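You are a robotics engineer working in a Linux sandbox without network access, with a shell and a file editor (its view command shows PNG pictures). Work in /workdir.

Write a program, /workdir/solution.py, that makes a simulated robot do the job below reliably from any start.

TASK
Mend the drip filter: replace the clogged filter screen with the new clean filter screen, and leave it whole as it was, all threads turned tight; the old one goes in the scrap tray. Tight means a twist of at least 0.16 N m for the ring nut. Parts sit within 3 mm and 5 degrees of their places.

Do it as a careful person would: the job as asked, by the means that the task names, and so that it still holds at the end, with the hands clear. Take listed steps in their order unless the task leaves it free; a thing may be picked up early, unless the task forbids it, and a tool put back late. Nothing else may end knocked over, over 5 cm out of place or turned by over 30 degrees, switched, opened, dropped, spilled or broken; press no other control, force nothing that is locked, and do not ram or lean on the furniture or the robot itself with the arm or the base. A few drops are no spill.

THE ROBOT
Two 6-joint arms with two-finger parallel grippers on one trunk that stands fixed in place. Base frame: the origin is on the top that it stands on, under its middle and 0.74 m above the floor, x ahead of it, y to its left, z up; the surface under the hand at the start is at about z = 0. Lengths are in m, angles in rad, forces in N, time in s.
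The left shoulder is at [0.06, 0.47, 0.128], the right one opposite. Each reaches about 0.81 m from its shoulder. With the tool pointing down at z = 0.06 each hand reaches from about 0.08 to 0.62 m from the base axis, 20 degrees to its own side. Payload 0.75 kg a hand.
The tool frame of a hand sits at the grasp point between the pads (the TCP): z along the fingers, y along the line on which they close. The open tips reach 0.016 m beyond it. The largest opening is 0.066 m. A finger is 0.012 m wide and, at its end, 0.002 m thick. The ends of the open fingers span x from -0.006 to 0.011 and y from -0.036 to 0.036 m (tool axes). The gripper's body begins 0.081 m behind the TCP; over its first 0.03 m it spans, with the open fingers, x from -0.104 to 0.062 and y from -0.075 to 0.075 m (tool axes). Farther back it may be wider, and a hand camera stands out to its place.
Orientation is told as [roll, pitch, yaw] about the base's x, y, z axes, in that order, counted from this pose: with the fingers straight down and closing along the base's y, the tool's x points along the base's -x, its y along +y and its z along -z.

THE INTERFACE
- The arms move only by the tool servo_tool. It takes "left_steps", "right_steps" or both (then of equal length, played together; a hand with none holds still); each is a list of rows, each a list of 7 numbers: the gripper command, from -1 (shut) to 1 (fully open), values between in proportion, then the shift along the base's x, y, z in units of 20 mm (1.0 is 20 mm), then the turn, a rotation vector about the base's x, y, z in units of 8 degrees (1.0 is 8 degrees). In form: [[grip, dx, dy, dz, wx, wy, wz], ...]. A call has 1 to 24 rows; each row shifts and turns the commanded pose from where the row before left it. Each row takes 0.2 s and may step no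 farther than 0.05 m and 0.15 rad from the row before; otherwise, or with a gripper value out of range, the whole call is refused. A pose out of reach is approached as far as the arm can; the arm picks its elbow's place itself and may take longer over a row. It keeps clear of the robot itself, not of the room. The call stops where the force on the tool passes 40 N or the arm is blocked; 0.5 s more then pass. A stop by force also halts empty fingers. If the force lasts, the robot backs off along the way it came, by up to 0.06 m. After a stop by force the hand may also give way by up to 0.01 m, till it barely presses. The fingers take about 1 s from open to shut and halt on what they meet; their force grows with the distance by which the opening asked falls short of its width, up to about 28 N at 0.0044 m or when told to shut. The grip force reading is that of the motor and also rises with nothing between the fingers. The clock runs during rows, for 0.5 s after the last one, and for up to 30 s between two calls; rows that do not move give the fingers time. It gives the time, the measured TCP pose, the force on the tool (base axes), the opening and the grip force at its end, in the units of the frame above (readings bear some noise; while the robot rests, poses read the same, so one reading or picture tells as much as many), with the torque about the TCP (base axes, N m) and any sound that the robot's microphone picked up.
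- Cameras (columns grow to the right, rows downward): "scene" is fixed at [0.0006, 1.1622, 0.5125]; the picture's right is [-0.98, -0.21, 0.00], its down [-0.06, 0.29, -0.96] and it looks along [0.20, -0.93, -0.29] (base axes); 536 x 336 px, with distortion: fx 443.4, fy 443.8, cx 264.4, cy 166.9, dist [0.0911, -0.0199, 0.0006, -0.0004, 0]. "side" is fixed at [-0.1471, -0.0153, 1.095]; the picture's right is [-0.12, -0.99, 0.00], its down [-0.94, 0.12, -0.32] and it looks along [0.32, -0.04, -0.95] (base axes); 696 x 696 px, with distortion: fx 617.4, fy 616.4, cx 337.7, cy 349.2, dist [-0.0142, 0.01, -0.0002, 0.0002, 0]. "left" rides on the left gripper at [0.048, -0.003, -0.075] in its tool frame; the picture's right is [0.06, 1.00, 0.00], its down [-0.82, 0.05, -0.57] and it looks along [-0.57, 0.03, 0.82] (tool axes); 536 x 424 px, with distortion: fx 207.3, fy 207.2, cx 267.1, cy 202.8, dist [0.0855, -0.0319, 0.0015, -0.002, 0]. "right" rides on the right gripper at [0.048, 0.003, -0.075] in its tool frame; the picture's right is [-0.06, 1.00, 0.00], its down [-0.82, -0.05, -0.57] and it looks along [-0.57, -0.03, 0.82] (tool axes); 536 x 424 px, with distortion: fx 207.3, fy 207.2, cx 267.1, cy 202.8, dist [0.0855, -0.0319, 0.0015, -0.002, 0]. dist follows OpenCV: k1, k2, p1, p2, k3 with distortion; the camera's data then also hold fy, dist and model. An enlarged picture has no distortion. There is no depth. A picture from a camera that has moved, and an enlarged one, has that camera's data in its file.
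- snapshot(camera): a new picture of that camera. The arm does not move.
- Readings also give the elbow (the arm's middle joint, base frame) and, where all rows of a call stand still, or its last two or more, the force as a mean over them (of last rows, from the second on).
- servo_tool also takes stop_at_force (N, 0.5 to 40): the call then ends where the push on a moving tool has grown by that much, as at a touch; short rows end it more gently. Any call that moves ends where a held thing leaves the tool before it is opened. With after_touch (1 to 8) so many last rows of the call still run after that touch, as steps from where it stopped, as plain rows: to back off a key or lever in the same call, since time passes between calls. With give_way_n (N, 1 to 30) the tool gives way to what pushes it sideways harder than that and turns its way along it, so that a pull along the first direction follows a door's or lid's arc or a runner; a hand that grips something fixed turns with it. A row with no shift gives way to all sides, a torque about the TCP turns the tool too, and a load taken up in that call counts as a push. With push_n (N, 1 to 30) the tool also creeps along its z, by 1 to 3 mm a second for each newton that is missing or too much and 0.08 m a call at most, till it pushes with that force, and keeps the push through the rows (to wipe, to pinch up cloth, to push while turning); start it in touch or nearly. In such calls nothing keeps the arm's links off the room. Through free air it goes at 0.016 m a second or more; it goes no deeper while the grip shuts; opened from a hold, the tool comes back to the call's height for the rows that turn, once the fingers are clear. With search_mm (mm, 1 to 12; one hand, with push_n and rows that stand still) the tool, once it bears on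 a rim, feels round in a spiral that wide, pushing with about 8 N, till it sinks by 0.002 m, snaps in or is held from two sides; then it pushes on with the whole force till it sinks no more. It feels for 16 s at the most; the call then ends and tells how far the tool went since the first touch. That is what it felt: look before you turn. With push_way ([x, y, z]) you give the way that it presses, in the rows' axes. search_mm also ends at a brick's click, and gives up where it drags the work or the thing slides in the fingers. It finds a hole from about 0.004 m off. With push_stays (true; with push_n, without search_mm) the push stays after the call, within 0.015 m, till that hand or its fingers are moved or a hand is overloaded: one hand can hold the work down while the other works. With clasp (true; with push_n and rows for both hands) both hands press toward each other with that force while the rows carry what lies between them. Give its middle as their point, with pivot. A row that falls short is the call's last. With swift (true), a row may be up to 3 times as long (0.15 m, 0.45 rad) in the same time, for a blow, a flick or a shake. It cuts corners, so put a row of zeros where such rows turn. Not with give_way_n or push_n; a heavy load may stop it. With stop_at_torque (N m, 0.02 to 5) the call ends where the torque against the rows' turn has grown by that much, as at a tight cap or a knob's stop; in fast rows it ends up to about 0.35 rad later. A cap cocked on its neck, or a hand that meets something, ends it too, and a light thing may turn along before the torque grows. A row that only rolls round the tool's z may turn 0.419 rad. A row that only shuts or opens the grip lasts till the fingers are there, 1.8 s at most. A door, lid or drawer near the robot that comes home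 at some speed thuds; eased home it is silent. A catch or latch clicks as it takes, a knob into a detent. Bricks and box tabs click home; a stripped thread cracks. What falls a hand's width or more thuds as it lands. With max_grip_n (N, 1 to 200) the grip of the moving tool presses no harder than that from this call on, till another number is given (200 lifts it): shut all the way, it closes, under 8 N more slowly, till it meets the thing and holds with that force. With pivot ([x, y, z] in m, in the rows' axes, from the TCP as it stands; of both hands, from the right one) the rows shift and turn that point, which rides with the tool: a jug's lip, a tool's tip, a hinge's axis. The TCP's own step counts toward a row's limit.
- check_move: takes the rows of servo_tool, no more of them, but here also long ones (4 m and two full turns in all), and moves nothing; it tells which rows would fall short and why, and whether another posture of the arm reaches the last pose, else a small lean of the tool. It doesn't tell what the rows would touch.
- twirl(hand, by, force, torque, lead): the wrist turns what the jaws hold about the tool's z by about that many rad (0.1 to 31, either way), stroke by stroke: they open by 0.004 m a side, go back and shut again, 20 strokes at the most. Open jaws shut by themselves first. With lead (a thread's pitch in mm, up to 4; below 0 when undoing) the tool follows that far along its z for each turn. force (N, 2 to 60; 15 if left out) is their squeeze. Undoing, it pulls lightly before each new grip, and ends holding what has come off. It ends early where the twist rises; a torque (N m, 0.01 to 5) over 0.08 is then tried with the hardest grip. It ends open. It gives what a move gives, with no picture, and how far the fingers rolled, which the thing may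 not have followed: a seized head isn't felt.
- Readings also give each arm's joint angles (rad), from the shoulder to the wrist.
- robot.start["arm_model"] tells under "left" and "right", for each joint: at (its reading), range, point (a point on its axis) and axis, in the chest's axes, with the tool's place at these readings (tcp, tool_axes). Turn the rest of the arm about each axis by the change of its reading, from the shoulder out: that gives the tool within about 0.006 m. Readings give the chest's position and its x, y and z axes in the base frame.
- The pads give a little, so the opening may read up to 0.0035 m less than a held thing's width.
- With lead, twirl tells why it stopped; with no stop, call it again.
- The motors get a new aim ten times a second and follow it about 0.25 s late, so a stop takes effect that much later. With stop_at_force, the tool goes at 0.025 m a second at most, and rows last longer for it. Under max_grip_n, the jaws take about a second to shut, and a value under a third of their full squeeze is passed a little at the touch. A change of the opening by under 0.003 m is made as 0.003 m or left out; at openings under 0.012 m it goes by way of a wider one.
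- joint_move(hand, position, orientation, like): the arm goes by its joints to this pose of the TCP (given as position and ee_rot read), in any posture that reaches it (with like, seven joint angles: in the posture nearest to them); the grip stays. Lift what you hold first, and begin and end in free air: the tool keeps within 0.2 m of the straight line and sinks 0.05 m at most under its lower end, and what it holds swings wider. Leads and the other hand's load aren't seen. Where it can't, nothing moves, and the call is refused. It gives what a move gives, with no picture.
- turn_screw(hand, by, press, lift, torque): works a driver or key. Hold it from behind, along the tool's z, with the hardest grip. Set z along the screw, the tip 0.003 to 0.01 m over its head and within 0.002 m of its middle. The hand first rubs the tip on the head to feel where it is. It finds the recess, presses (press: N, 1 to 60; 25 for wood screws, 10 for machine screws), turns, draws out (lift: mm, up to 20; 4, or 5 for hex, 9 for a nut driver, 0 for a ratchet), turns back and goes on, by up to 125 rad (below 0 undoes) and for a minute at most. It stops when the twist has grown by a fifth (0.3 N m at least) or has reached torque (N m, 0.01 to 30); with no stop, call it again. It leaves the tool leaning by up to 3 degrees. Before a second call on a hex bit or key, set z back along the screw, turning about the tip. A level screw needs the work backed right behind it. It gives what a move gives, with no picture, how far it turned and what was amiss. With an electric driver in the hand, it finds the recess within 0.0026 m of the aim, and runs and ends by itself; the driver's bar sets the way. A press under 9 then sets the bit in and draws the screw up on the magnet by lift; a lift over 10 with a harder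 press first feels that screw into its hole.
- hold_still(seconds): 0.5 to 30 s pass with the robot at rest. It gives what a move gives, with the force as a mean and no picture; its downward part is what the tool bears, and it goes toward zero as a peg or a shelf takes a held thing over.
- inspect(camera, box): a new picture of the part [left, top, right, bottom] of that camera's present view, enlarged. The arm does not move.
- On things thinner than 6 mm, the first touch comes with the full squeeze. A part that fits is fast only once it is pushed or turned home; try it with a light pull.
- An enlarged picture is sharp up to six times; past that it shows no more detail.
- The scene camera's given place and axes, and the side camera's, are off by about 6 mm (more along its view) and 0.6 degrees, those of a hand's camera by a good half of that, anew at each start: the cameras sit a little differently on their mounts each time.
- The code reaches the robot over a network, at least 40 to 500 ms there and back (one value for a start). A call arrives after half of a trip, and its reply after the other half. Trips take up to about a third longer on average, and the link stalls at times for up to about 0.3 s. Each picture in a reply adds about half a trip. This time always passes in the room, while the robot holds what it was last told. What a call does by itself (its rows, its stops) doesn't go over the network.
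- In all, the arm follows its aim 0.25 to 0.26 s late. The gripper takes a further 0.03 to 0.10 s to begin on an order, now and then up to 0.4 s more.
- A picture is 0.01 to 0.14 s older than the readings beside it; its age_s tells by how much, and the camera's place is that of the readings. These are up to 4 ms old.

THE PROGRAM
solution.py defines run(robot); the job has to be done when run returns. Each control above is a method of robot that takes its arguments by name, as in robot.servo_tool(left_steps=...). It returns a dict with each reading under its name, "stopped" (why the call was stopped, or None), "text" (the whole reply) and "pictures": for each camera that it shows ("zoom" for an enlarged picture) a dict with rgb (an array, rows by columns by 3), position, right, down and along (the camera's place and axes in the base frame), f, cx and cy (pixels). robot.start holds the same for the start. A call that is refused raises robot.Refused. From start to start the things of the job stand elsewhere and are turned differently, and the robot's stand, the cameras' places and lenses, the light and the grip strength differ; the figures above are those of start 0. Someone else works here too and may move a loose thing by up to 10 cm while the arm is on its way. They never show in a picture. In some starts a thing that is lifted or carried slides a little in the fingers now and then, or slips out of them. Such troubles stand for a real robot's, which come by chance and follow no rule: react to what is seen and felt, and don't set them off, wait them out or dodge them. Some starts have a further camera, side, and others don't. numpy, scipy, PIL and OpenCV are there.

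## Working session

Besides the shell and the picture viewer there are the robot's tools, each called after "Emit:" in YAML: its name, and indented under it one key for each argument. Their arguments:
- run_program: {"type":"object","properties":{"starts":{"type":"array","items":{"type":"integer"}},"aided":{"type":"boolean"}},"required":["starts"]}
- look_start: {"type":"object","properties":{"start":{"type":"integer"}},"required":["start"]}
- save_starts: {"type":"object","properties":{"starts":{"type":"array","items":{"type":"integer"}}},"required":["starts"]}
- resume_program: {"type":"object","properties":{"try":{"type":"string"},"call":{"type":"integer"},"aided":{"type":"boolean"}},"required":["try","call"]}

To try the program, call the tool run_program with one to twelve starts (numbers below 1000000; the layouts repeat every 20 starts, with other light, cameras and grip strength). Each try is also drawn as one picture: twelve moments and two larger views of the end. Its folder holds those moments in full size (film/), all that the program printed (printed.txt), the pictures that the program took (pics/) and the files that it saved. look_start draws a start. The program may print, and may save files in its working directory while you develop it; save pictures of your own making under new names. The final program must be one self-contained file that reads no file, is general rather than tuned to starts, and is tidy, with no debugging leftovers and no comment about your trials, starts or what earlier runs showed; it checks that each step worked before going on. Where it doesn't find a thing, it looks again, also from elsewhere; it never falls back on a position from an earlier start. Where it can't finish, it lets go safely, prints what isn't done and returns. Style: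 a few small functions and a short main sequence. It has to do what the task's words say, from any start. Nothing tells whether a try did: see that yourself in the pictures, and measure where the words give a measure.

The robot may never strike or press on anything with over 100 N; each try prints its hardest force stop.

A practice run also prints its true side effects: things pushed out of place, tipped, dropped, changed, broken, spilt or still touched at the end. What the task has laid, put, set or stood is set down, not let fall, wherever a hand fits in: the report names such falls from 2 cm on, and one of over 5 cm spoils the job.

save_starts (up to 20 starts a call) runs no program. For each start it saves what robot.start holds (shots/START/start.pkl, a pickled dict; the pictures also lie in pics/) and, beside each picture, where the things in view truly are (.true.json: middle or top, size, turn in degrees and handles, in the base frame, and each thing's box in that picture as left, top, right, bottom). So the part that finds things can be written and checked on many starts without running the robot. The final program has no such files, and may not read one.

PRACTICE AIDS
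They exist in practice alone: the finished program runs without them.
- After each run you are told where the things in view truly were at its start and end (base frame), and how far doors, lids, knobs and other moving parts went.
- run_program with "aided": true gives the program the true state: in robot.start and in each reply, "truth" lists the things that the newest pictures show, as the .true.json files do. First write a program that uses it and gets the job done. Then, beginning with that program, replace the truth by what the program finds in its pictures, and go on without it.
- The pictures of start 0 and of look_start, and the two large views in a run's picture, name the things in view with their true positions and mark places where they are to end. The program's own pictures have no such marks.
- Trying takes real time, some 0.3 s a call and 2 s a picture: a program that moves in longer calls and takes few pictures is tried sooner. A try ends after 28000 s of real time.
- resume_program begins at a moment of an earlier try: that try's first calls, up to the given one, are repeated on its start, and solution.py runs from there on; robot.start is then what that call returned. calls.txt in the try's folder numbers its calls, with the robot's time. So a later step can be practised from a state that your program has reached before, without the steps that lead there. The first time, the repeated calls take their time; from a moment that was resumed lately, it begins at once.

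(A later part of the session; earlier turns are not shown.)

View /workdir/v/side.png

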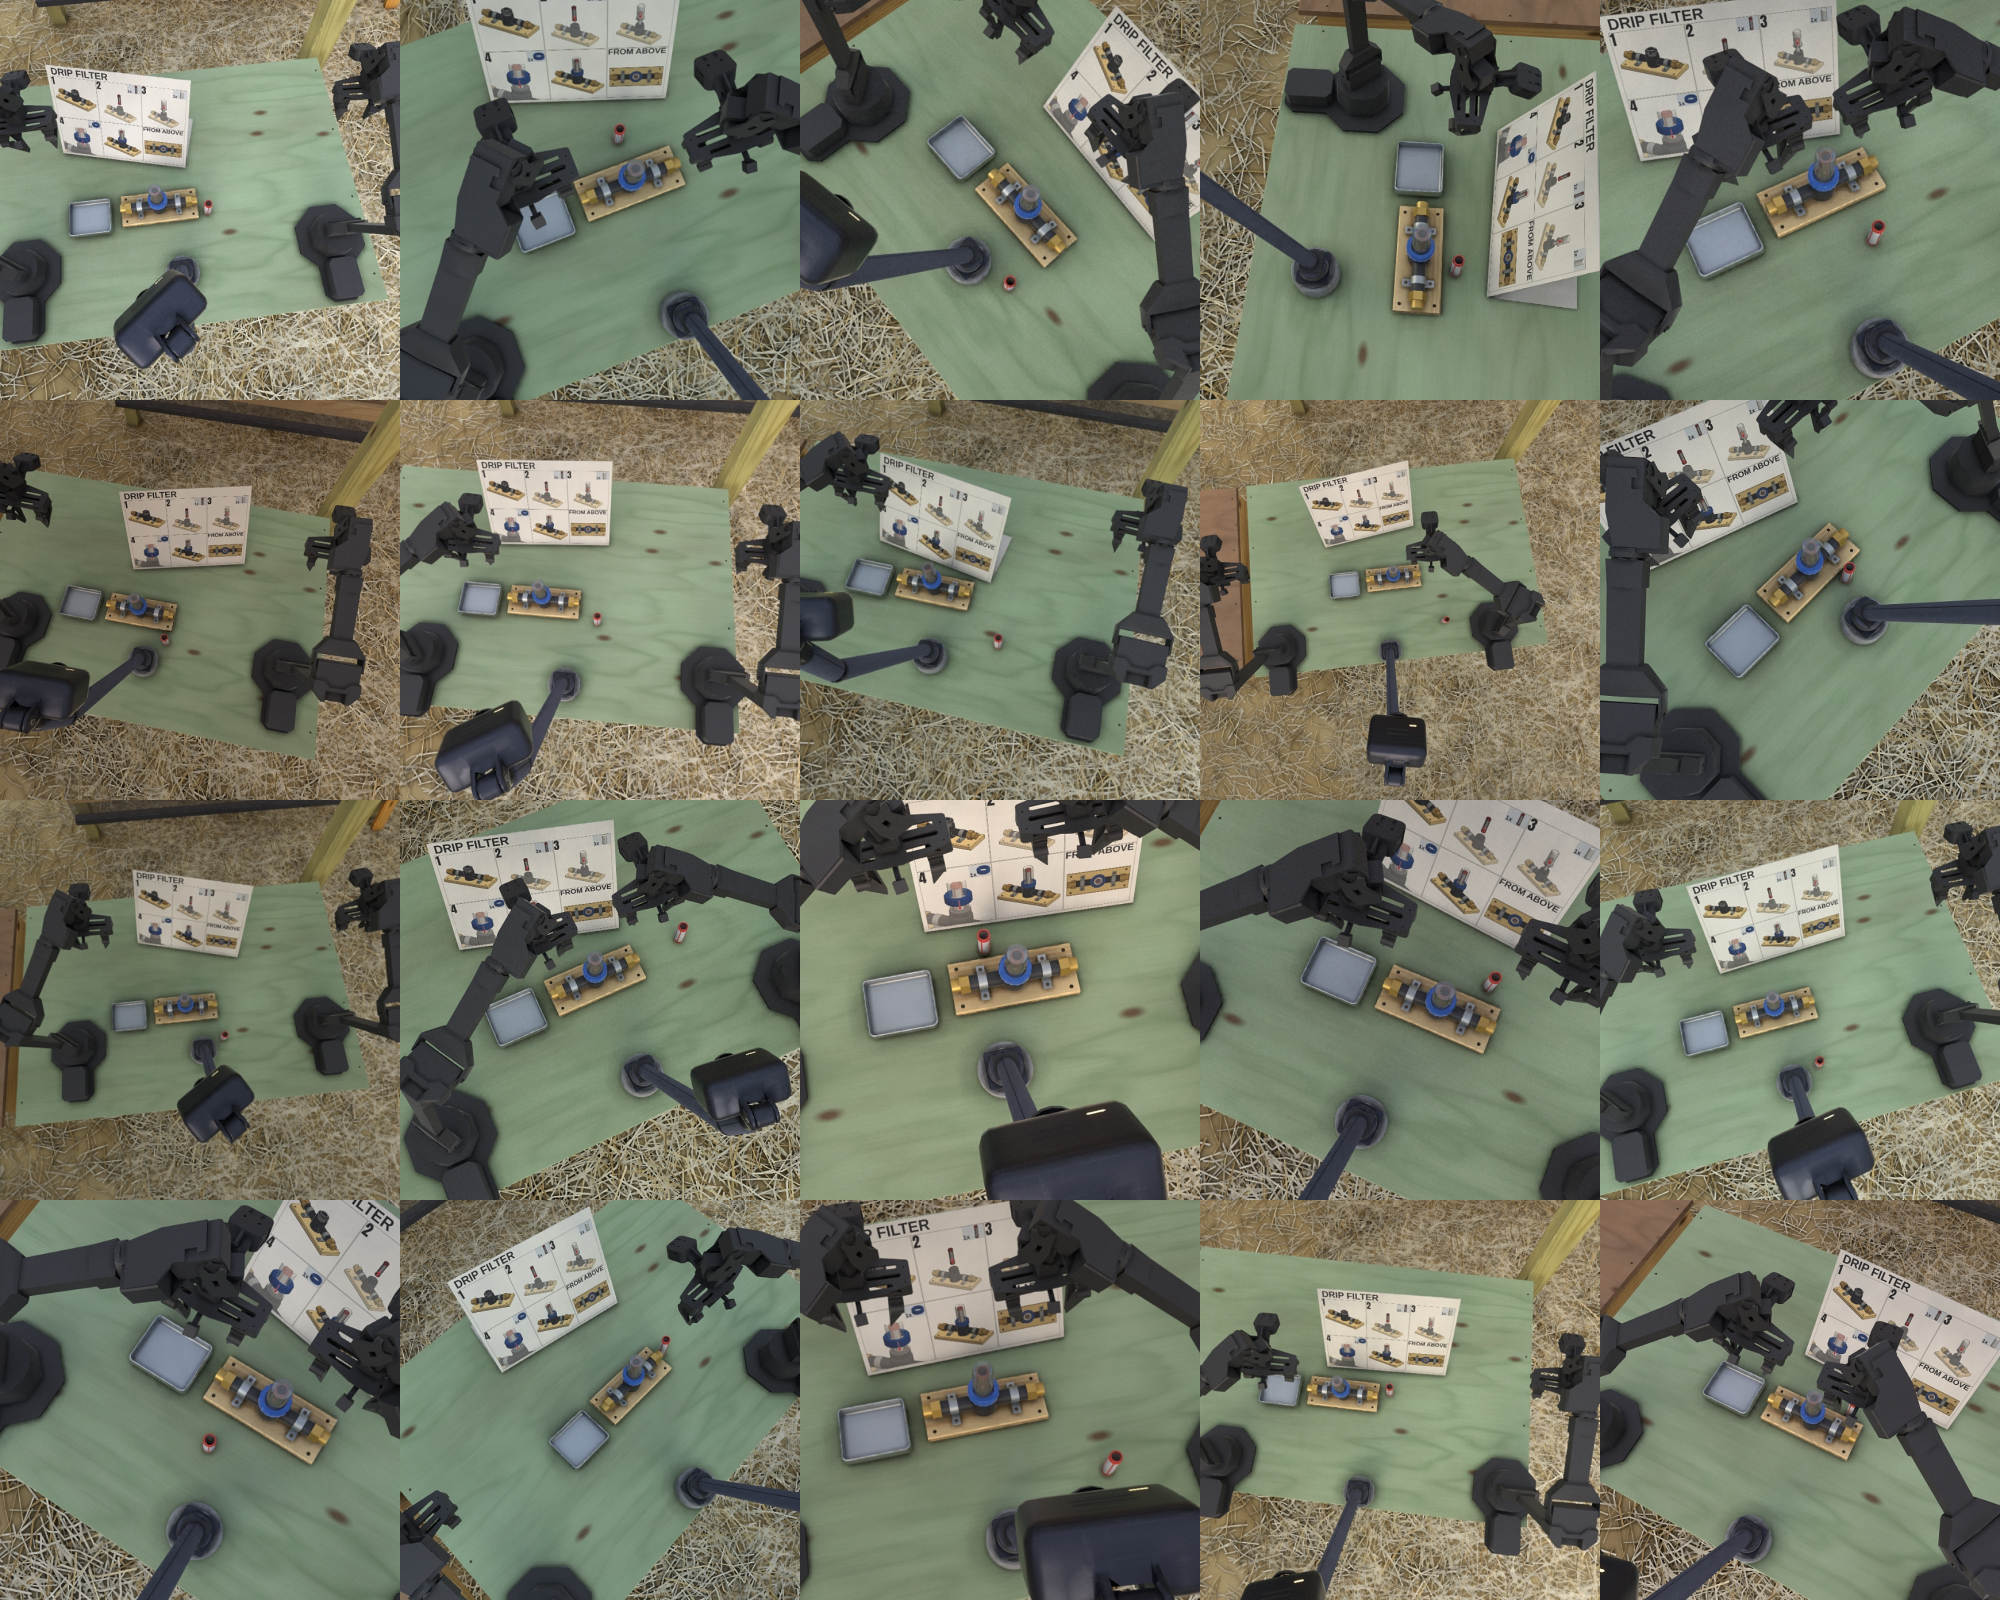

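View /workdir/v/scene.png

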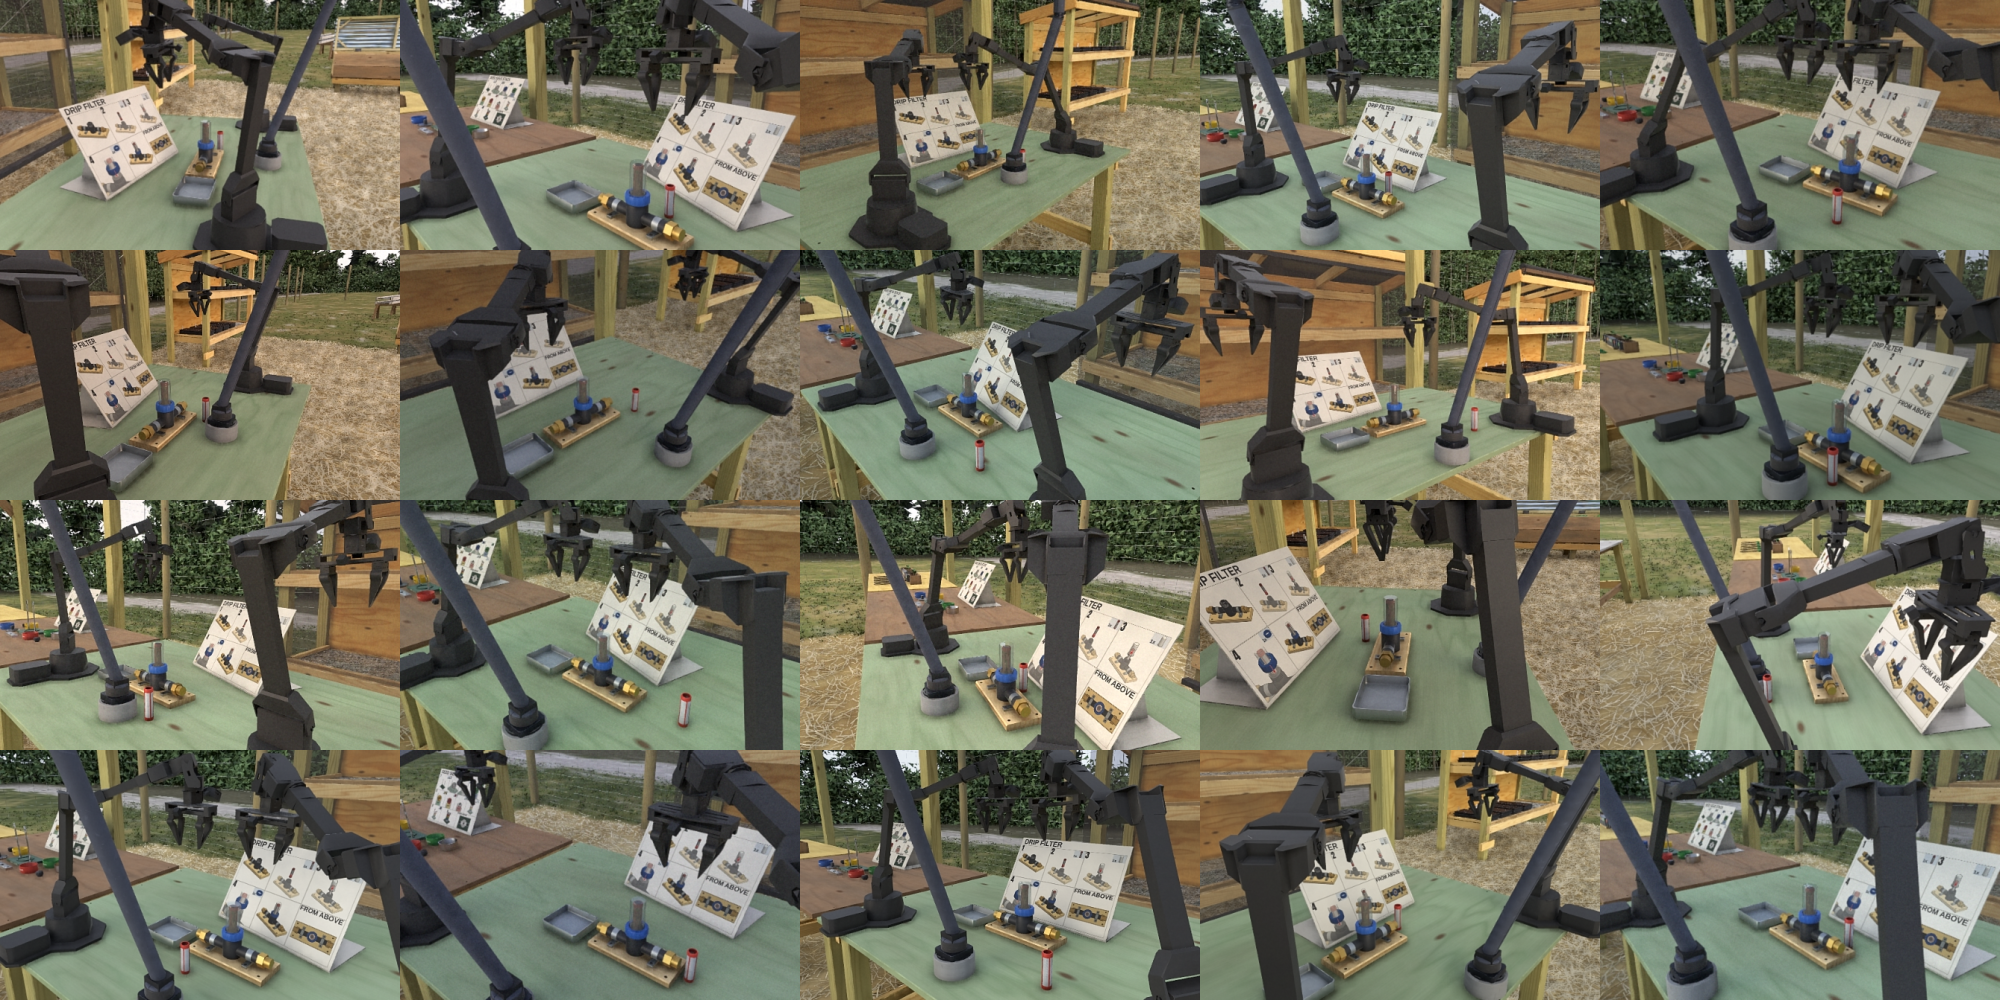

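```bash
cd /workdir; cat > solution.py <<'E'
import numpy as np, json
def run(robot):
    print(robot.start.keys())
    print(robot.start.get('truth'))
    print([m for m in dir(robot) if not m.startswith('_')])
    for cam,box in [('scene',[255,140,335,280]),('scene',[345,220,410,310]),('scene',[300,90,480,250]),('side',[40,40,380,260]),('side',[240,220,430,380])]:
        r=robot.inspect(camera=cam,box=box)
        print(r['text'], {k:{a:(b if a!='rgb' else b.shape) for a,b in p.items()} for k,p in r['pictures'].items()})
E
```

```text
(no output)
```

Emit:
run_program:
  starts: [11]
  aided: true

```text
start 11: the program ran to its end; ended at 1 s after 5 calls; force stops 0; side effects: none; picture: runs/002_start11/film.png
truly, at the start (base frame, m): clean filter screen middle [0.283, -0.247, 0.043], turned -141.0 degrees; filter bowl middle [0.27, 0.0, 0.128], turned -90.0 degrees; ring nut middle [0.27, 0.0, 0.084], turned -90.0 degrees; clogged filter screen middle [0.27, 0.0, 0.121], turned -90.0 degrees; scrap tray top [0.26, 0.22, 0.004], turned -90.0 degrees; scrap tray middle [0.26, 0.22, 0.014], turned -90.0 degrees; drip filter leaflet middle [0.527, 0.056, 0.133], turned -106.0 degrees
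truly, at the end (base frame, m): clean filter screen middle [0.283, -0.247, 0.043], turned -141.0 degrees; filter bowl middle [0.27, 0.0, 0.128], turned -90.0 degrees; ring nut middle [0.27, 0.0, 0.084], turned -90.0 degrees; clogged filter screen middle [0.27, 0.0, 0.121], turned -90.0 degrees; scrap tray top [0.26, 0.22, 0.004], turned -90.0 degrees; scrap tray middle [0.26, 0.22, 0.014], turned -90.0 degrees; drip filter leaflet middle [0.527, 0.056, 0.133], turned -106.0 degrees
 0.043], 'size': [0.024, 0.024, 0.085], 'yaw': -141.0, 'tilt': 0, 'foot_top_z': [0.0, 0.085]}, {'name': 'filter bowl', 'centre': [0.27, 0.0, 0.128], 'size': [0.047, 0.047, 0.084], 'yaw': -90.0, 'tilt': 0, 'foot_top_z': [0.086, 0.17]}, {'name': 'ring nut', 'centre': [0.27, 0.0, 0.084], 'size': [0.059, 0.059, 0.02], 'yaw': -90.0, 'tilt': 0, 'foot_top_z': [0.074, 0.094]}, {'name': 'clogged filter screen', 'centre': [0.27, 0.0, 0.121], 'size': [0.024, 0.024, 0.085], 'yaw': -90.0, 'tilt': 0, 'foot_top_z': [0.078, 0.163]}, {'name': 'scrap tray', 'top': [0.26, 0.22, 0.004], 'size': [0.124, 0.104], 'yaw': -90.0}, {'name': 'scrap tray', 'centre': [0.26, 0.22, 0.014], 'size': [0.13, 0.11, 0.028], 'yaw': -90.0, 'tilt': 0, 'foot_top_z': [0.0, 0.028]}, {'name': 'drip filter leaflet', 'centre': [0.527, 0.056, 0.133], 'size': [0.42, 0.193, 0.265], 'yaw': -106.0, 'tilt': 0, 'foot_top_z': [0.0, 0.265]}]
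['Refused', 'start']
2.39 times; it has an f, cx and cy of its own {'zoom': {'position': array([-0.306 , -0.4979,  0.5375]), 'right': array([ 0.6681, -0.7441,  0.    ]), 'down': array([-0.2867, -0.2574, -0.9228]), 'along': array([ 0.6866,  0.6165, -0.3853]), 'f': 1000.8, 'cx': 195.1, 'cy': 64.0, 'age_s': 0.035, 'rgb': (332, 536, 3)}}
3.74 times; it has an f, cx and cy of its own {'zoom': {'position': array([-0.306 , -0.4979,  0.5375]), 'right': array([ 0.6681, -0.7441,  0.    ]), 'down': array([-0.2867, -0.2574, -0.9228]), 'along': array([ 0.6866,  0.6165, -0.3853]), 'f': 1570.0, 'cx': -150.3, 'cy': -196.1, 'age_s': 0.021, 'rgb': (332, 536, 3)}}
2.08 times; it has an f, cx and cy of its own {'zoom': {'position': array([-0.306 , -0.4979,  0.5375]), 'right': array([ 0.6681, -0.7441,  0.    ]), 'down': array([-0.2867, -0.2574, -0.9228]), 'along': array([ 0.6866,  0.6165, -0.3853]), 'f': 874.5, 'cx': 11.0, 'cy': 159.5, 'age_s': 0.021, 'rgb': (332, 536, 3)}}
2.04 times; it has an f, cx and cy of its own {'zoom': {'position': array([-0.1236,  0.1839,  1.3213]), 'right': array([-0.4163, -0.9092,  0.    ]), 'down': array([-0.8739,  0.4001, -0.2761]), 'along': array([ 0.251 , -0.1149, -0.9611]), 'f': 1919.8, 'cx': 609.5, 'cy': 740.6, 'age_s': 0.029, 'rgb': (696, 696, 3)}}
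3.66 times; it has an f, cx and cy of its own {'zoom': {'position': array([-0.1236,  0.1839,  1.3213]), 'right': array([-0.4163, -0.9092,  0.    ]), 'down': array([-0.8739,  0.4001, -0.2761]), 'along': array([ 0.251 , -0.1149, -0.9611]), 'f': 3442.2, 'cx': 357.8, 'cy': 528.4, 'age_s': 0.025, 'rgb': (696, 696, 3)}}
```

```bash
cd /workdir; ls -R runs/002_start11; cat runs/002_start11/calls.txt; cat > mont.py <<'E'
import cv2,numpy as np,sys
def mont(ims,n):
    h=max(i.shape[0] for i in ims); w=max(i.shape[1] for i in ims)
    rows=[]
    for r in range(0,len(ims),n):
        row=[cv2.copyMakeBorder(i,0,h-i.shape[0],0,w-i.shape[1],0) for i in ims[r:r+n]]
        while len(row)<n: row.append(np.zeros((h,w,3),np.uint8))
        rows.append(np.hstack(row))
    return np.vstack(rows)
if __name__=='__main__':
    n=int(sys.argv[1]); s=float(sys.argv[2])
    ims=[cv2.imread(f) for f in sys.argv[3:]]
    ims=[cv2.resize(i,None,fx=s,fy=s,interpolation=cv2.INTER_AREA if s<1 else cv2.INTER_CUBIC) for i in ims]
    cv2.imwrite('/workdir/v/m.png',mont(ims,n))
E
python3 mont.py 3 1 runs/002_start11/pics/*zoom*.png
```

```text
runs/002_start11:
calls.txt
film
film.png
pics
printed.txt
solution.py

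runs/002_start11/film:
00_0s.png
01_0s.png
02_0s.png
03_0s.png
04_0s.png
05_0s.png
06_1s.png
07_1s.png
08_1s.png
09_1s.png
10_1s.png
11_1s.png

runs/002_start11/pics:
000_left.json
000_left.png
000_right.json
000_right.png
000_scene.json
000_scene.png
000_side.json
000_side.png
001_zoom.json
001_zoom.png
002_zoom.json
002_zoom.png
003_zoom.json
003_zoom.png
004_zoom.json
004_zoom.png
005_zoom.json
005_zoom.png
1 0.1 s inspect
2 0.2 s inspect
3 0.3 s inspect
4 0.4 s inspect
5 0.6 s inspect
```

View /workdir/v/m.png

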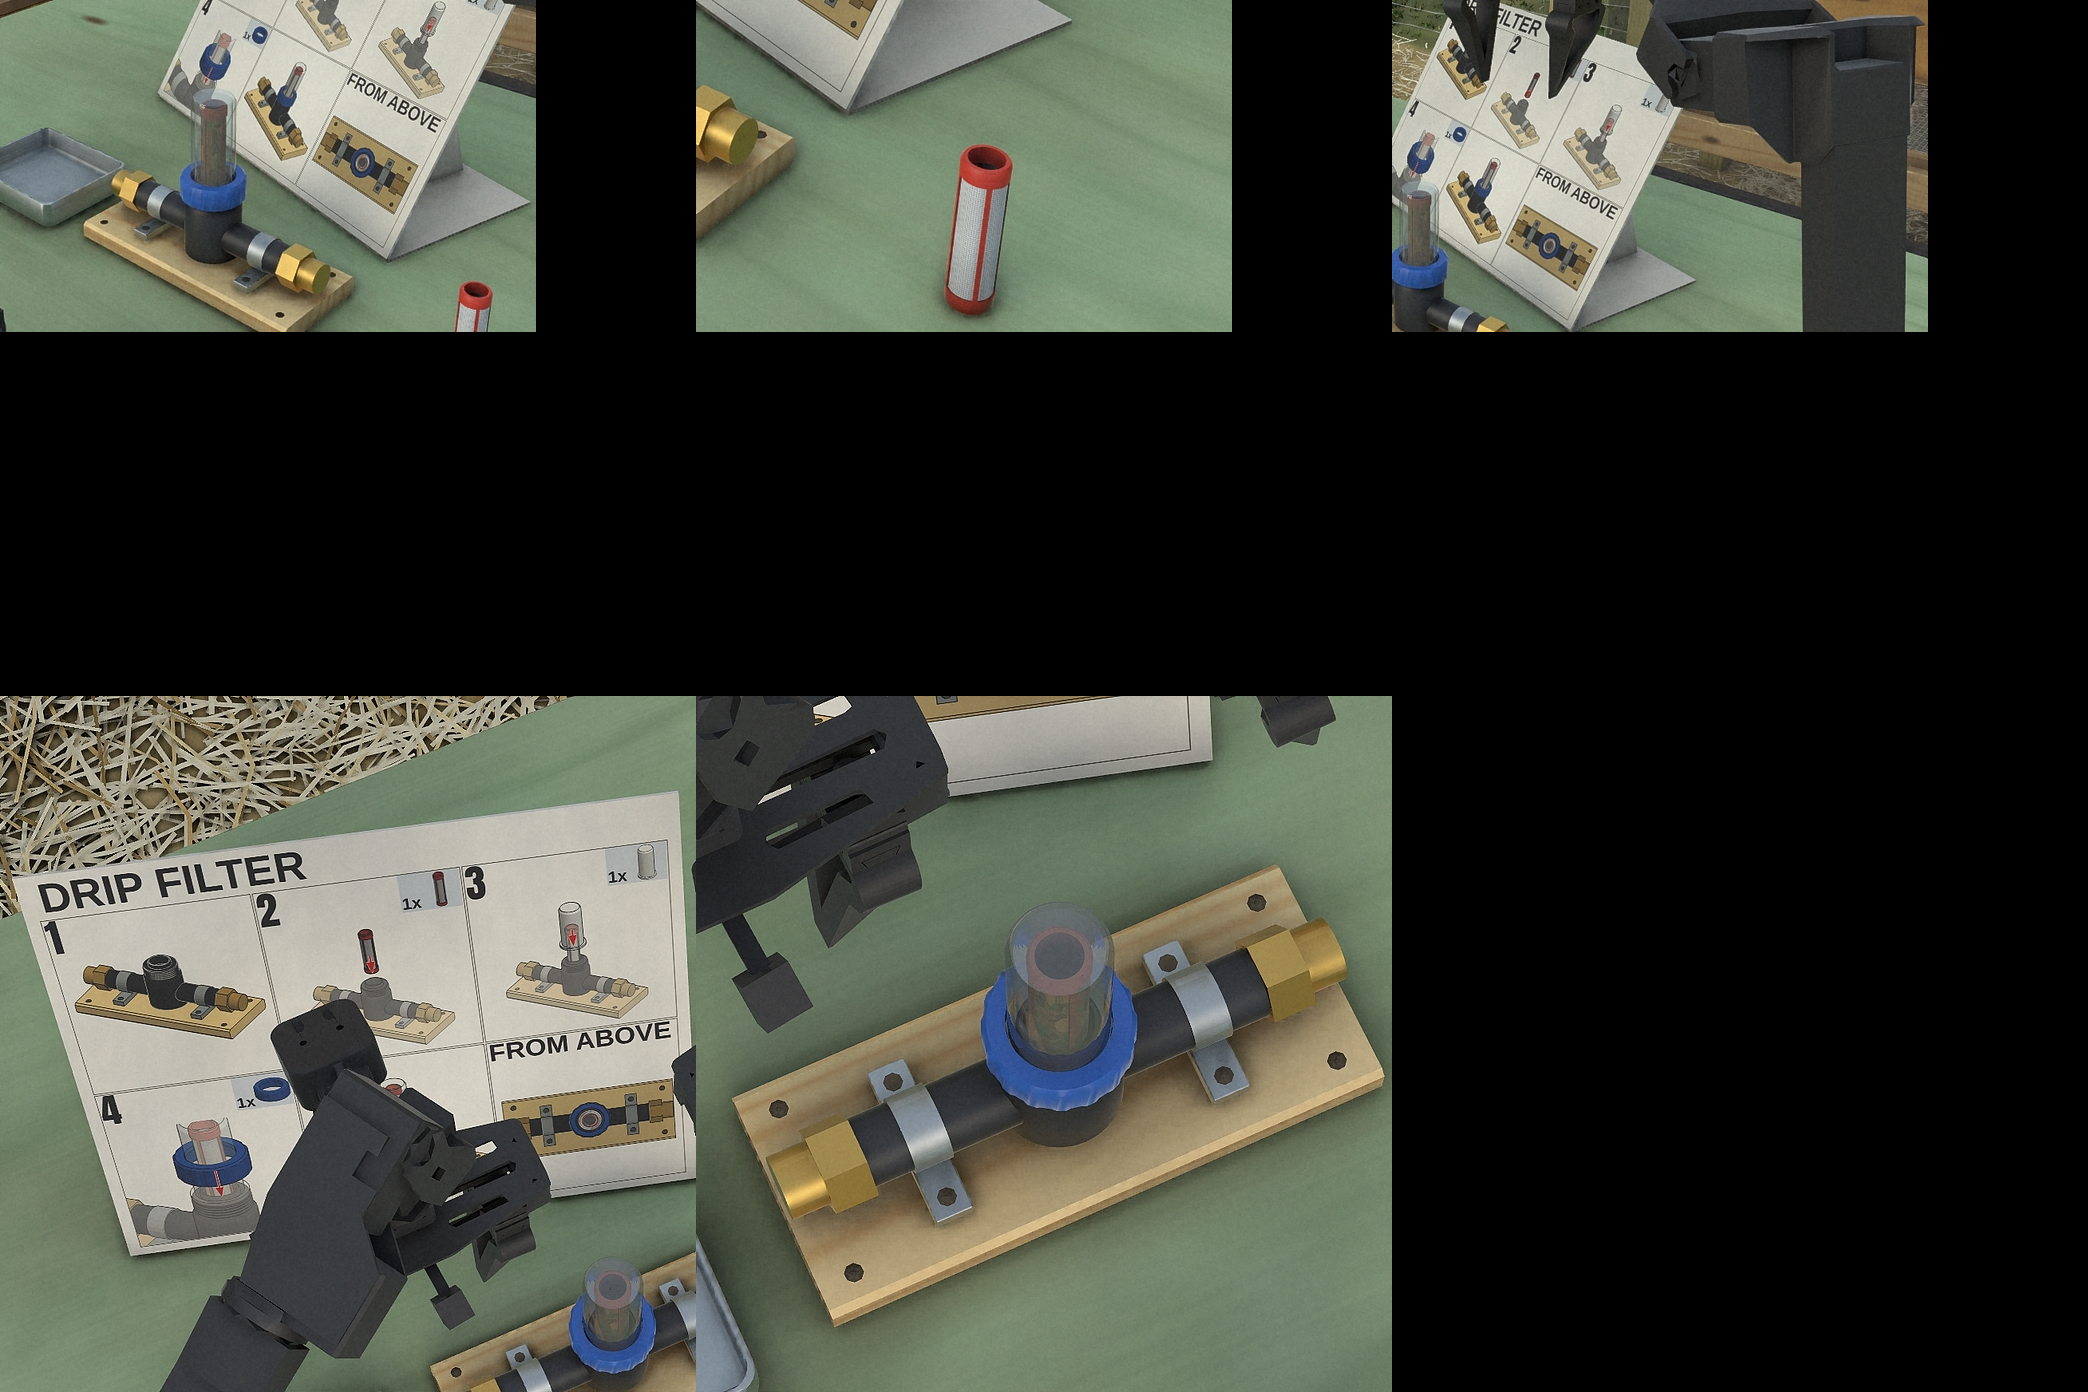

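```bash
cd /workdir; cat > solution.py <<'E'
import numpy as np, json, os, sys, pickle
from scipy.spatial.transform import Rotation as Rot
def run(robot):
    print(os.getcwd(), os.listdir('.'), os.path.exists('/workdir/mont.py'))
    r=robot.servo_tool(left_steps=[[1,0,0,0,0,0,0]]*2)
    print(r['text']); print(list(r.keys()), list(r['pictures']))
    def show(r,tag): print(tag,r['t'],r['left_position'],r['left_ee_rot'],r['left_force'],r['left_torque'],r['left_width'],r['stopped'],list(r['pictures']))
    for i in range(3):
        r=robot.servo_tool(left_steps=[[1,0,0,0,0,0,0]]*2); show(r,'still')
    p=np.array(r['left_position']); d=(np.array([0.22,0.05,0.24])-p)/0.02/12
    r=robot.servo_tool(left_steps=[[1,*d,0,0,0]]*12); show(r,'go')
    for i in range(2):
        r=robot.servo_tool(left_steps=[[1,0,0,0,0,0,0]]*2); show(r,'still')
    for i in range(5):
        r=robot.servo_tool(left_steps=[[1,0.05,0,0,0,0,0]]); show(r,'+1mm x')
    for i in range(5):
        r=robot.servo_tool(left_steps=[[1,-0.05,0,0,0,0,0]]); show(r,'-1mm x')
    for i in range(4):
        r=robot.servo_tool(left_steps=[[1,0,0,0.1,0,0,0]]); show(r,'+2mm z')
    for i in range(4):
        r=robot.servo_tool(left_steps=[[1,0,0,-0.1,0,0,0]]); show(r,'-2mm z')
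    r=robot.check_move(left_steps=[[1,0,-20,0,0,0,0]]); print(r)
    r=robot.snapshot(camera='left'); print(r['text'],list(r.keys()))
    r=robot.inspect(camera='left',box=[168,20,368,180]); print(r['text'])
    r=robot.inspect(camera='left',box=[168,120,368,220]); print(r['text'])
    r=robot.inspect(camera='scene',box=[200,60,360,240]); print(r['text'])
    open('test.txt','w').write('x')
E
```

```text
(no output)
```

Emit:
run_program:
  starts: [0]
  aided: true

```text
start 0: the program ran to its end; ended at 27 s after 30 calls; force stops 0; side effects: none; picture: runs/003_start0/film.png
truly, at the start (base frame, m): clean filter screen middle [0.189, -0.101, 0.043], turned 174.0 degrees; filter bowl middle [0.22, 0.05, 0.128], turned -90.0 degrees; ring nut middle [0.22, 0.05, 0.084], turned -90.0 degrees; clogged filter screen middle [0.22, 0.05, 0.121], turned -90.0 degrees; scrap tray top [0.21, 0.27, 0.004], turned -90.0 degrees; scrap tray middle [0.21, 0.27, 0.014], turned -90.0 degrees; drip filter leaflet middle [0.497, 0.131, 0.133], turned -105.0 degrees
truly, at the end (base frame, m): clean filter screen middle [0.189, -0.101, 0.043], turned 174.0 degrees; filter bowl middle [0.22, 0.05, 0.128], turned -90.0 degrees; ring nut middle [0.22, 0.05, 0.084], turned -90.0 degrees; clogged filter screen middle [0.22, 0.05, 0.121], turned -90.0 degrees; scrap tray top [0.21, 0.27, 0.004], turned -90.0 degrees; scrap tray middle [0.21, 0.27, 0.014], turned -90.0 degrees; drip filter leaflet middle [0.497, 0.131, 0.133], turned -105.0 degrees
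03] 0.0659 None []
-1mm x 18.4 [0.2199, 0.0506, 0.237] [0.018, 0.009, 0.0] [1.9, -4.2, 2.8] [0.06, 0.09, -0.02] 0.0659 None []
+2mm z 19.3 [0.2195, 0.051, 0.237] [0.019, 0.009, 0.0] [-2.1, 6.4, -4.2] [-0.27, -0.01, 0.01] 0.0659 None []
+2mm z 20.1 [0.2193, 0.0517, 0.238] [0.023, 0.01, 0.0] [-4.0, 8.6, -6.6] [-0.23, -0.02, -0.04] 0.0659 None []
+2mm z 21.1 [0.2194, 0.051, 0.243] [0.016, 0.009, 0.0] [-5.3, 13.3, -7.4] [-0.27, -0.06, -0.03] 0.0659 None []
+2mm z 21.9 [0.2194, 0.051, 0.2435] [0.018, 0.009, 0.0] [-4.5, 13.7, -7.7] [-0.27, -0.06, 0.02] 0.0659 None []
-2mm z 22.8 [0.2194, 0.051, 0.2436] [0.018, 0.009, 0.0] [-0.9, 3.0, -0.1] [0.23, 0.12, 0.0] 0.0659 None []
-2mm z 23.7 [0.2198, 0.05, 0.2432] [0.01, 0.005, 0.0] [2.2, -5.3, 6.0] [0.2, 0.18, -0.03] 0.0659 None []
-2mm z 24.6 [0.2201, 0.0497, 0.2411] [0.012, 0.005, 0.0] [2.3, -4.5, 6.5] [0.21, 0.11, -0.01] 0.0659 None []
-2mm z 25.5 [0.2201, 0.0497, 0.2385] [0.013, 0.007, 0.0] [3.1, -5.4, 5.6] [0.21, 0.15, -0.01] 0.0659 None []
{'stopped': None, 'text': 'left hand would fall short: row 1 (row 1: the arm is stretched; short by 0.327 m and 0.0 rad; no clear posture reaches the last pose from here)', 'left hand would fall short': 'row 1 (row 1: the arm is stretched; short by 0.327 m and 0.0 rad; no clear posture reaches the last pose from here)', 'truth': [{'name': 'clean filter screen', 'centre': [0.189, -0.101, 0.043], 'size': [0.024, 0.024, 0.085], 'yaw': 174.0, 'tilt': 0, 'foot_top_z': [0.0, 0.085]}, {'name': 'filter bowl', 'centre': [0.22, 0.05, 0.128], 'size': [0.047, 0.047, 0.084], 'yaw': -90.0, 'tilt': 0, 'foot_top_z': [0.086, 0.17]}, {'name': 'ring nut', 'centre': [0.22, 0.05, 0.084], 'size': [0.059, 0.059, 0.02], 'yaw': -90.0, 'tilt': 0, 'foot_top_z': [0.074, 0.094]}, {'name': 'clogged filter screen', 'centre':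 [0.22, 0.05, 0.121], 'size': [0.024, 0.024, 0.085], 'yaw': -90.0, 'tilt': 0, 'foot_top_z': [0.078, 0.163]}, {'name': 'scrap tray', 'top': [0.21, 0.27, 0.004], 'size': [0.124, 0.104], 'yaw': -90.0}, {'name': 'scrap tray', 'centre': [0.21, 0.27, 0.014], 'size': [0.13, 0.11, 0.028], 'yaw': -90.0, 'tilt': 0, 'foot_top_z': [0.0, 0.028]}, {'name': 'drip filter leaflet', 'centre': [0.497, 0.131, 0.133], 'size': [0.42, 0.193, 0.265], 'yaw': -105.0, 'tilt': 0, 'foot_top_z': [0.0, 0.265]}], 'pictures': {}}
taken ['stopped', 'text', 'taken', 'truth', 'pictures']
2.73 times; it has an f, cx and cy of its own
2.73 times; it has an f, cx and cy of its own
1.85 times; it has an f, cx and cy of its own
```

```bash
cd /workdir; cut -c1-420 runs/003_start0/printed.txt | head -42; ls runs/003_start0 runs/003_start0/pics; python3 mont.py 2 1 runs/003_start0/pics/02[7-9]*.png runs/003_start0/pics/03*.png
```

```text
/workdir/runs/003_start0 ['.link', 'solution.py', 'printed.txt', 'pics'] True
t: 1.0
left_position: [0.2982, 0.2933, 0.3549]
left_ee_rot: [0.007, 0.011, 0.0]
left_force: [-0.4, 0.2, 0.8]
left_mean force: [0.14, 0.02, -0.2]
left_torque: [-0.12, -0.04, -0.02]
left_width: 0.0659
left_gripper_force: 0.0
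left_joint angles: [0.637, -0.115, 0.0, 1.267, 0.002, 2.002, 0.637]
left_elbow: [0.08, 0.4549, 0.433]
right_position: [0.3005, -0.4709, 0.325]
right_ee_rot: [-0.002, 0.012, 0.0]
right_force: [-2.3, 0.1, -2.7]
right_mean force: [-1.92, 0.59, -2.4]
right_torque: [-0.06, -0.22, 0.02]
right_width: 0.0659
right_gripper_force: 0.1
right_joint angles: [-0.002, -0.333, 0.0, 1.587, -0.002, 1.902, -0.003]
right_elbow: [0.0179, -0.47, 0.4311]
left joints allow a turn about the tool's z of: [3.665, -2.269]
chest position: [-0.0001, 0.0001, 0.1278]
chest axes: [[1.0, 0.0, 0.0], [0.0, 1.0, 0.0], [0.0, 0.0, 1.0]]
['stopped', 'text', 't', 'left_position', 'left_ee_rot', 'left_force', 'left_mean force', 'left_torque', 'left_width', 'left_gripper_force', 'left_joint angles', 'left_elbow', 'right_position', 'right_ee_rot', 'right_force', 'right_mean force', 'right_torque', 'right_width', 'right_gripper_force', 'right_joint angles', 'right_elbow', "left joints allow a turn about the tool's z of", 'chest position', 'chest axes', 't
still 2.1 [0.2982, 0.2933, 0.3549] [0.007, 0.011, 0.0] [-0.5, 0.0, -0.4] [-0.11, -0.05, -0.03] 0.0659 None []
still 3.2 [0.2982, 0.2934, 0.3549] [0.007, 0.011, 0.0] [-0.4, -0.4, 0.2] [-0.12, -0.03, -0.01] 0.0659 None []
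still 4.3 [0.2982, 0.2934, 0.3549] [0.007, 0.011, 0.0] [0.3, 0.2, -0.6] [-0.13, -0.06, -0.04] 0.0659 None []
go 7.4 [0.2186, 0.0535, 0.2377] [0.021, 0.011, -0.002] [-4.5, 13.0, -5.8] [0.19, 0.19, -0.02] 0.0659 None []
still 8.4 [0.2193, 0.0524, 0.2376] [0.019, 0.011, -0.002] [-5.8, 11.7, -5.9] [0.07, 0.11, 0.0] 0.0659 None []
still 9.5 [0.2194, 0.0522, 0.2377] [0.019, 0.009, -0.002] [-3.8, 12.2, -4.7] [0.03, 0.09, -0.05] 0.0659 None []
+1mm x 10.4 [0.2194, 0.0521, 0.2378] [0.019, 0.009, -0.002] [-3.4, 6.8, -2.7] [0.2, 0.17, -0.02] 0.0659 None []
+1mm x 11.3 [0.2194, 0.052, 0.2378] [0.018, 0.009, -0.002] [-4.5, 10.3, -3.5] [0.15, 0.14, 0.02] 0.0659 None []
+1mm x 12.2 [0.2196, 0.0515, 0.2367] [0.021, 0.01, -0.002] [-4.6, 13.2, -5.0] [0.21, 0.17, 0.01] 0.0659 None []
+1mm x 13.1 [0.2201, 0.0514, 0.2369] [0.019, 0.01, -0.002] [-4.6, 11.8, -6.9] [0.03, 0.09, 0.0] 0.0659 None []
+1mm x 13.9 [0.2212, 0.0518, 0.2368] [0.019, 0.008, -0.002] [-5.7, 12.6, -7.0] [-0.04, 0.02, -0.01] 0.0659 None []
-1mm x 14.8 [0.2214, 0.0517, 0.237] [0.018, 0.009, -0.002] [-5.6, 12.5, -5.6] [-0.06, 0.05, -0.04] 0.0659 None []
-1mm x 15.7 [0.2215, 0.0516, 0.237] [0.018, 0.009, -0.002] [-3.6, 8.8, -2.9] [0.16, 0.13, -0.04] 0.0659 None []
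-1mm x 16.6 [0.2215, 0.0515, 0.237] [0.018, 0.009, -0.002] [-2.6, 7.4, -2.5] [0.15, 0.13, -0.05] 0.0659 None []
-1mm x 17.5 [0.2206, 0.0507, 0.237] [0.018, 0.009, 0.0] [-0.8, 2.5, -0.9] [-0.03, 0.06, -0.03] 0.0659 None []
-1mm x 18.4 [0.2199, 0.0506, 0.237] [0.018, 0.009, 0.0] [1.9, -4.2, 2.8] [0.06, 0.09, -0.02] 0.0659 None []
+2mm z 19.3 [0.2195, 0.051, 0.237] [0.019, 0.009, 0.0] [-2.1, 6.4, -4.2] [-0.27, -0.01, 0.01] 0.0659 None []
+2mm z 20.1 [0.2193, 0.0517, 0.238] [0.023, 0.01, 0.0] [-4.0, 8.6, -6.6] [-0.23, -0.02, -0.04] 0.0659 None []
runs/003_start0:
calls.txt
film
film.png
pics
printed.txt
solution.py
test.txt

runs/003_start0/pics:
000_left.json
000_left.png
000_right.json
000_right.png
000_scene.json
000_scene.png
000_side.json
000_side.png
031_left.json
031_left.png
032_zoom.json
032_zoom.png
033_zoom.json
033_zoom.png
034_zoom.json
034_zoom.png[ WARN:0@0.010] global loadsave.cpp:275 findDecoder imread_('runs/003_start0/pics/02[7-9]*.png'): can't open/read file: check file path/integrity
Traceback (most recent call last):
  File "/workdir/mont.py", line 13, in <module>
    ims=[cv2.resize(i,None,fx=s,fy=s,interpolation=cv2.INTER_AREA if s<1 else cv2.INTER_CUBIC) for i in ims]
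         ~~~~~~~~~~^^^^^^^^^^^^^^^^^^^^^^^^^^^^^^^^^^^^^^^^^^^^^^^^^^^^^^^^^^^^^^^^^^^^^^^^^^^
cv2.error: OpenCV(4.12.0) /io/opencv/modules/imgproc/src/resize.cpp:4208: error: (-215:Assertion failed) !ssize.empty() in function 'resize'
```

View /workdir/v/m.png

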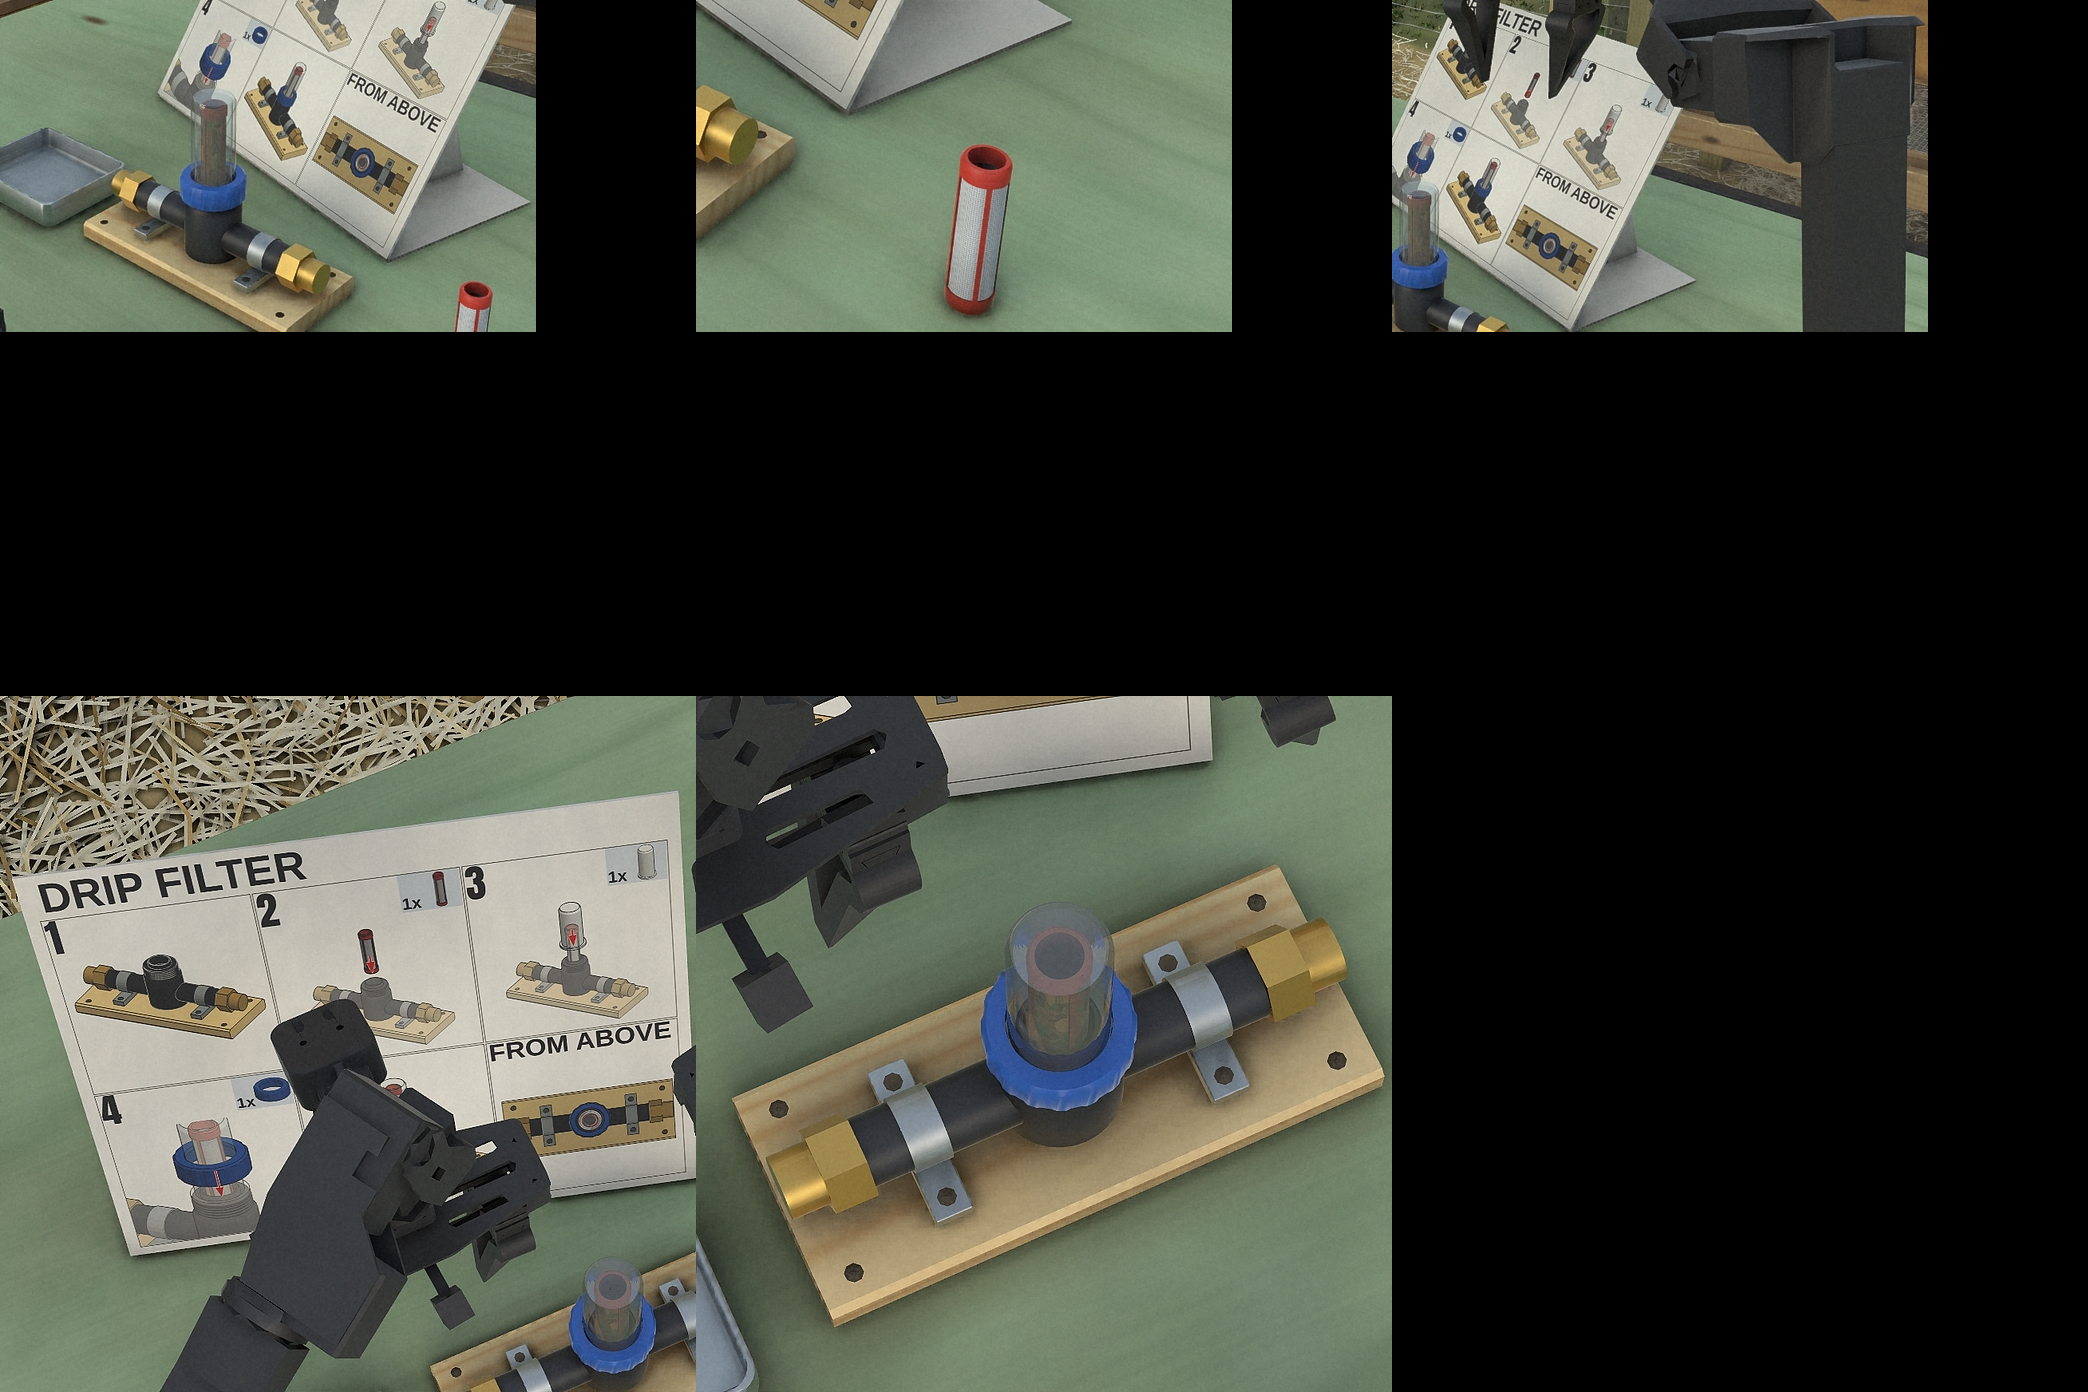

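```bash
cd /workdir; rm v/m.png; python3 mont.py 2 1 runs/003_start0/pics/03*.png; cat runs/003_start0/pics/031_left.json runs/003_start0/pics/032_zoom.json
```

```text
{"position": [0.1731, 0.0454, 0.3118], "right": [-0.0601, 0.9981, 0.0121], "down": [0.8201, 0.0425, 0.5706], "along": [0.569, 0.0442, -0.8212], "f": 207.3, "cx": 267.1, "cy": 202.8, "fy": 207.2, "dist": [0.0855, -0.0319, 0.0015, -0.002, 0], "model": "radial", "age_s": 0.018}{"position": [0.1731, 0.0454, 0.3117], "right": [-0.0601, 0.9981, 0.0122], "down": [0.8202, 0.0424, 0.5705], "along": [0.569, 0.0443, -0.8212], "f": 565.8, "cx": 264.9, "cy": 480.8, "age_s": 0.035}
```

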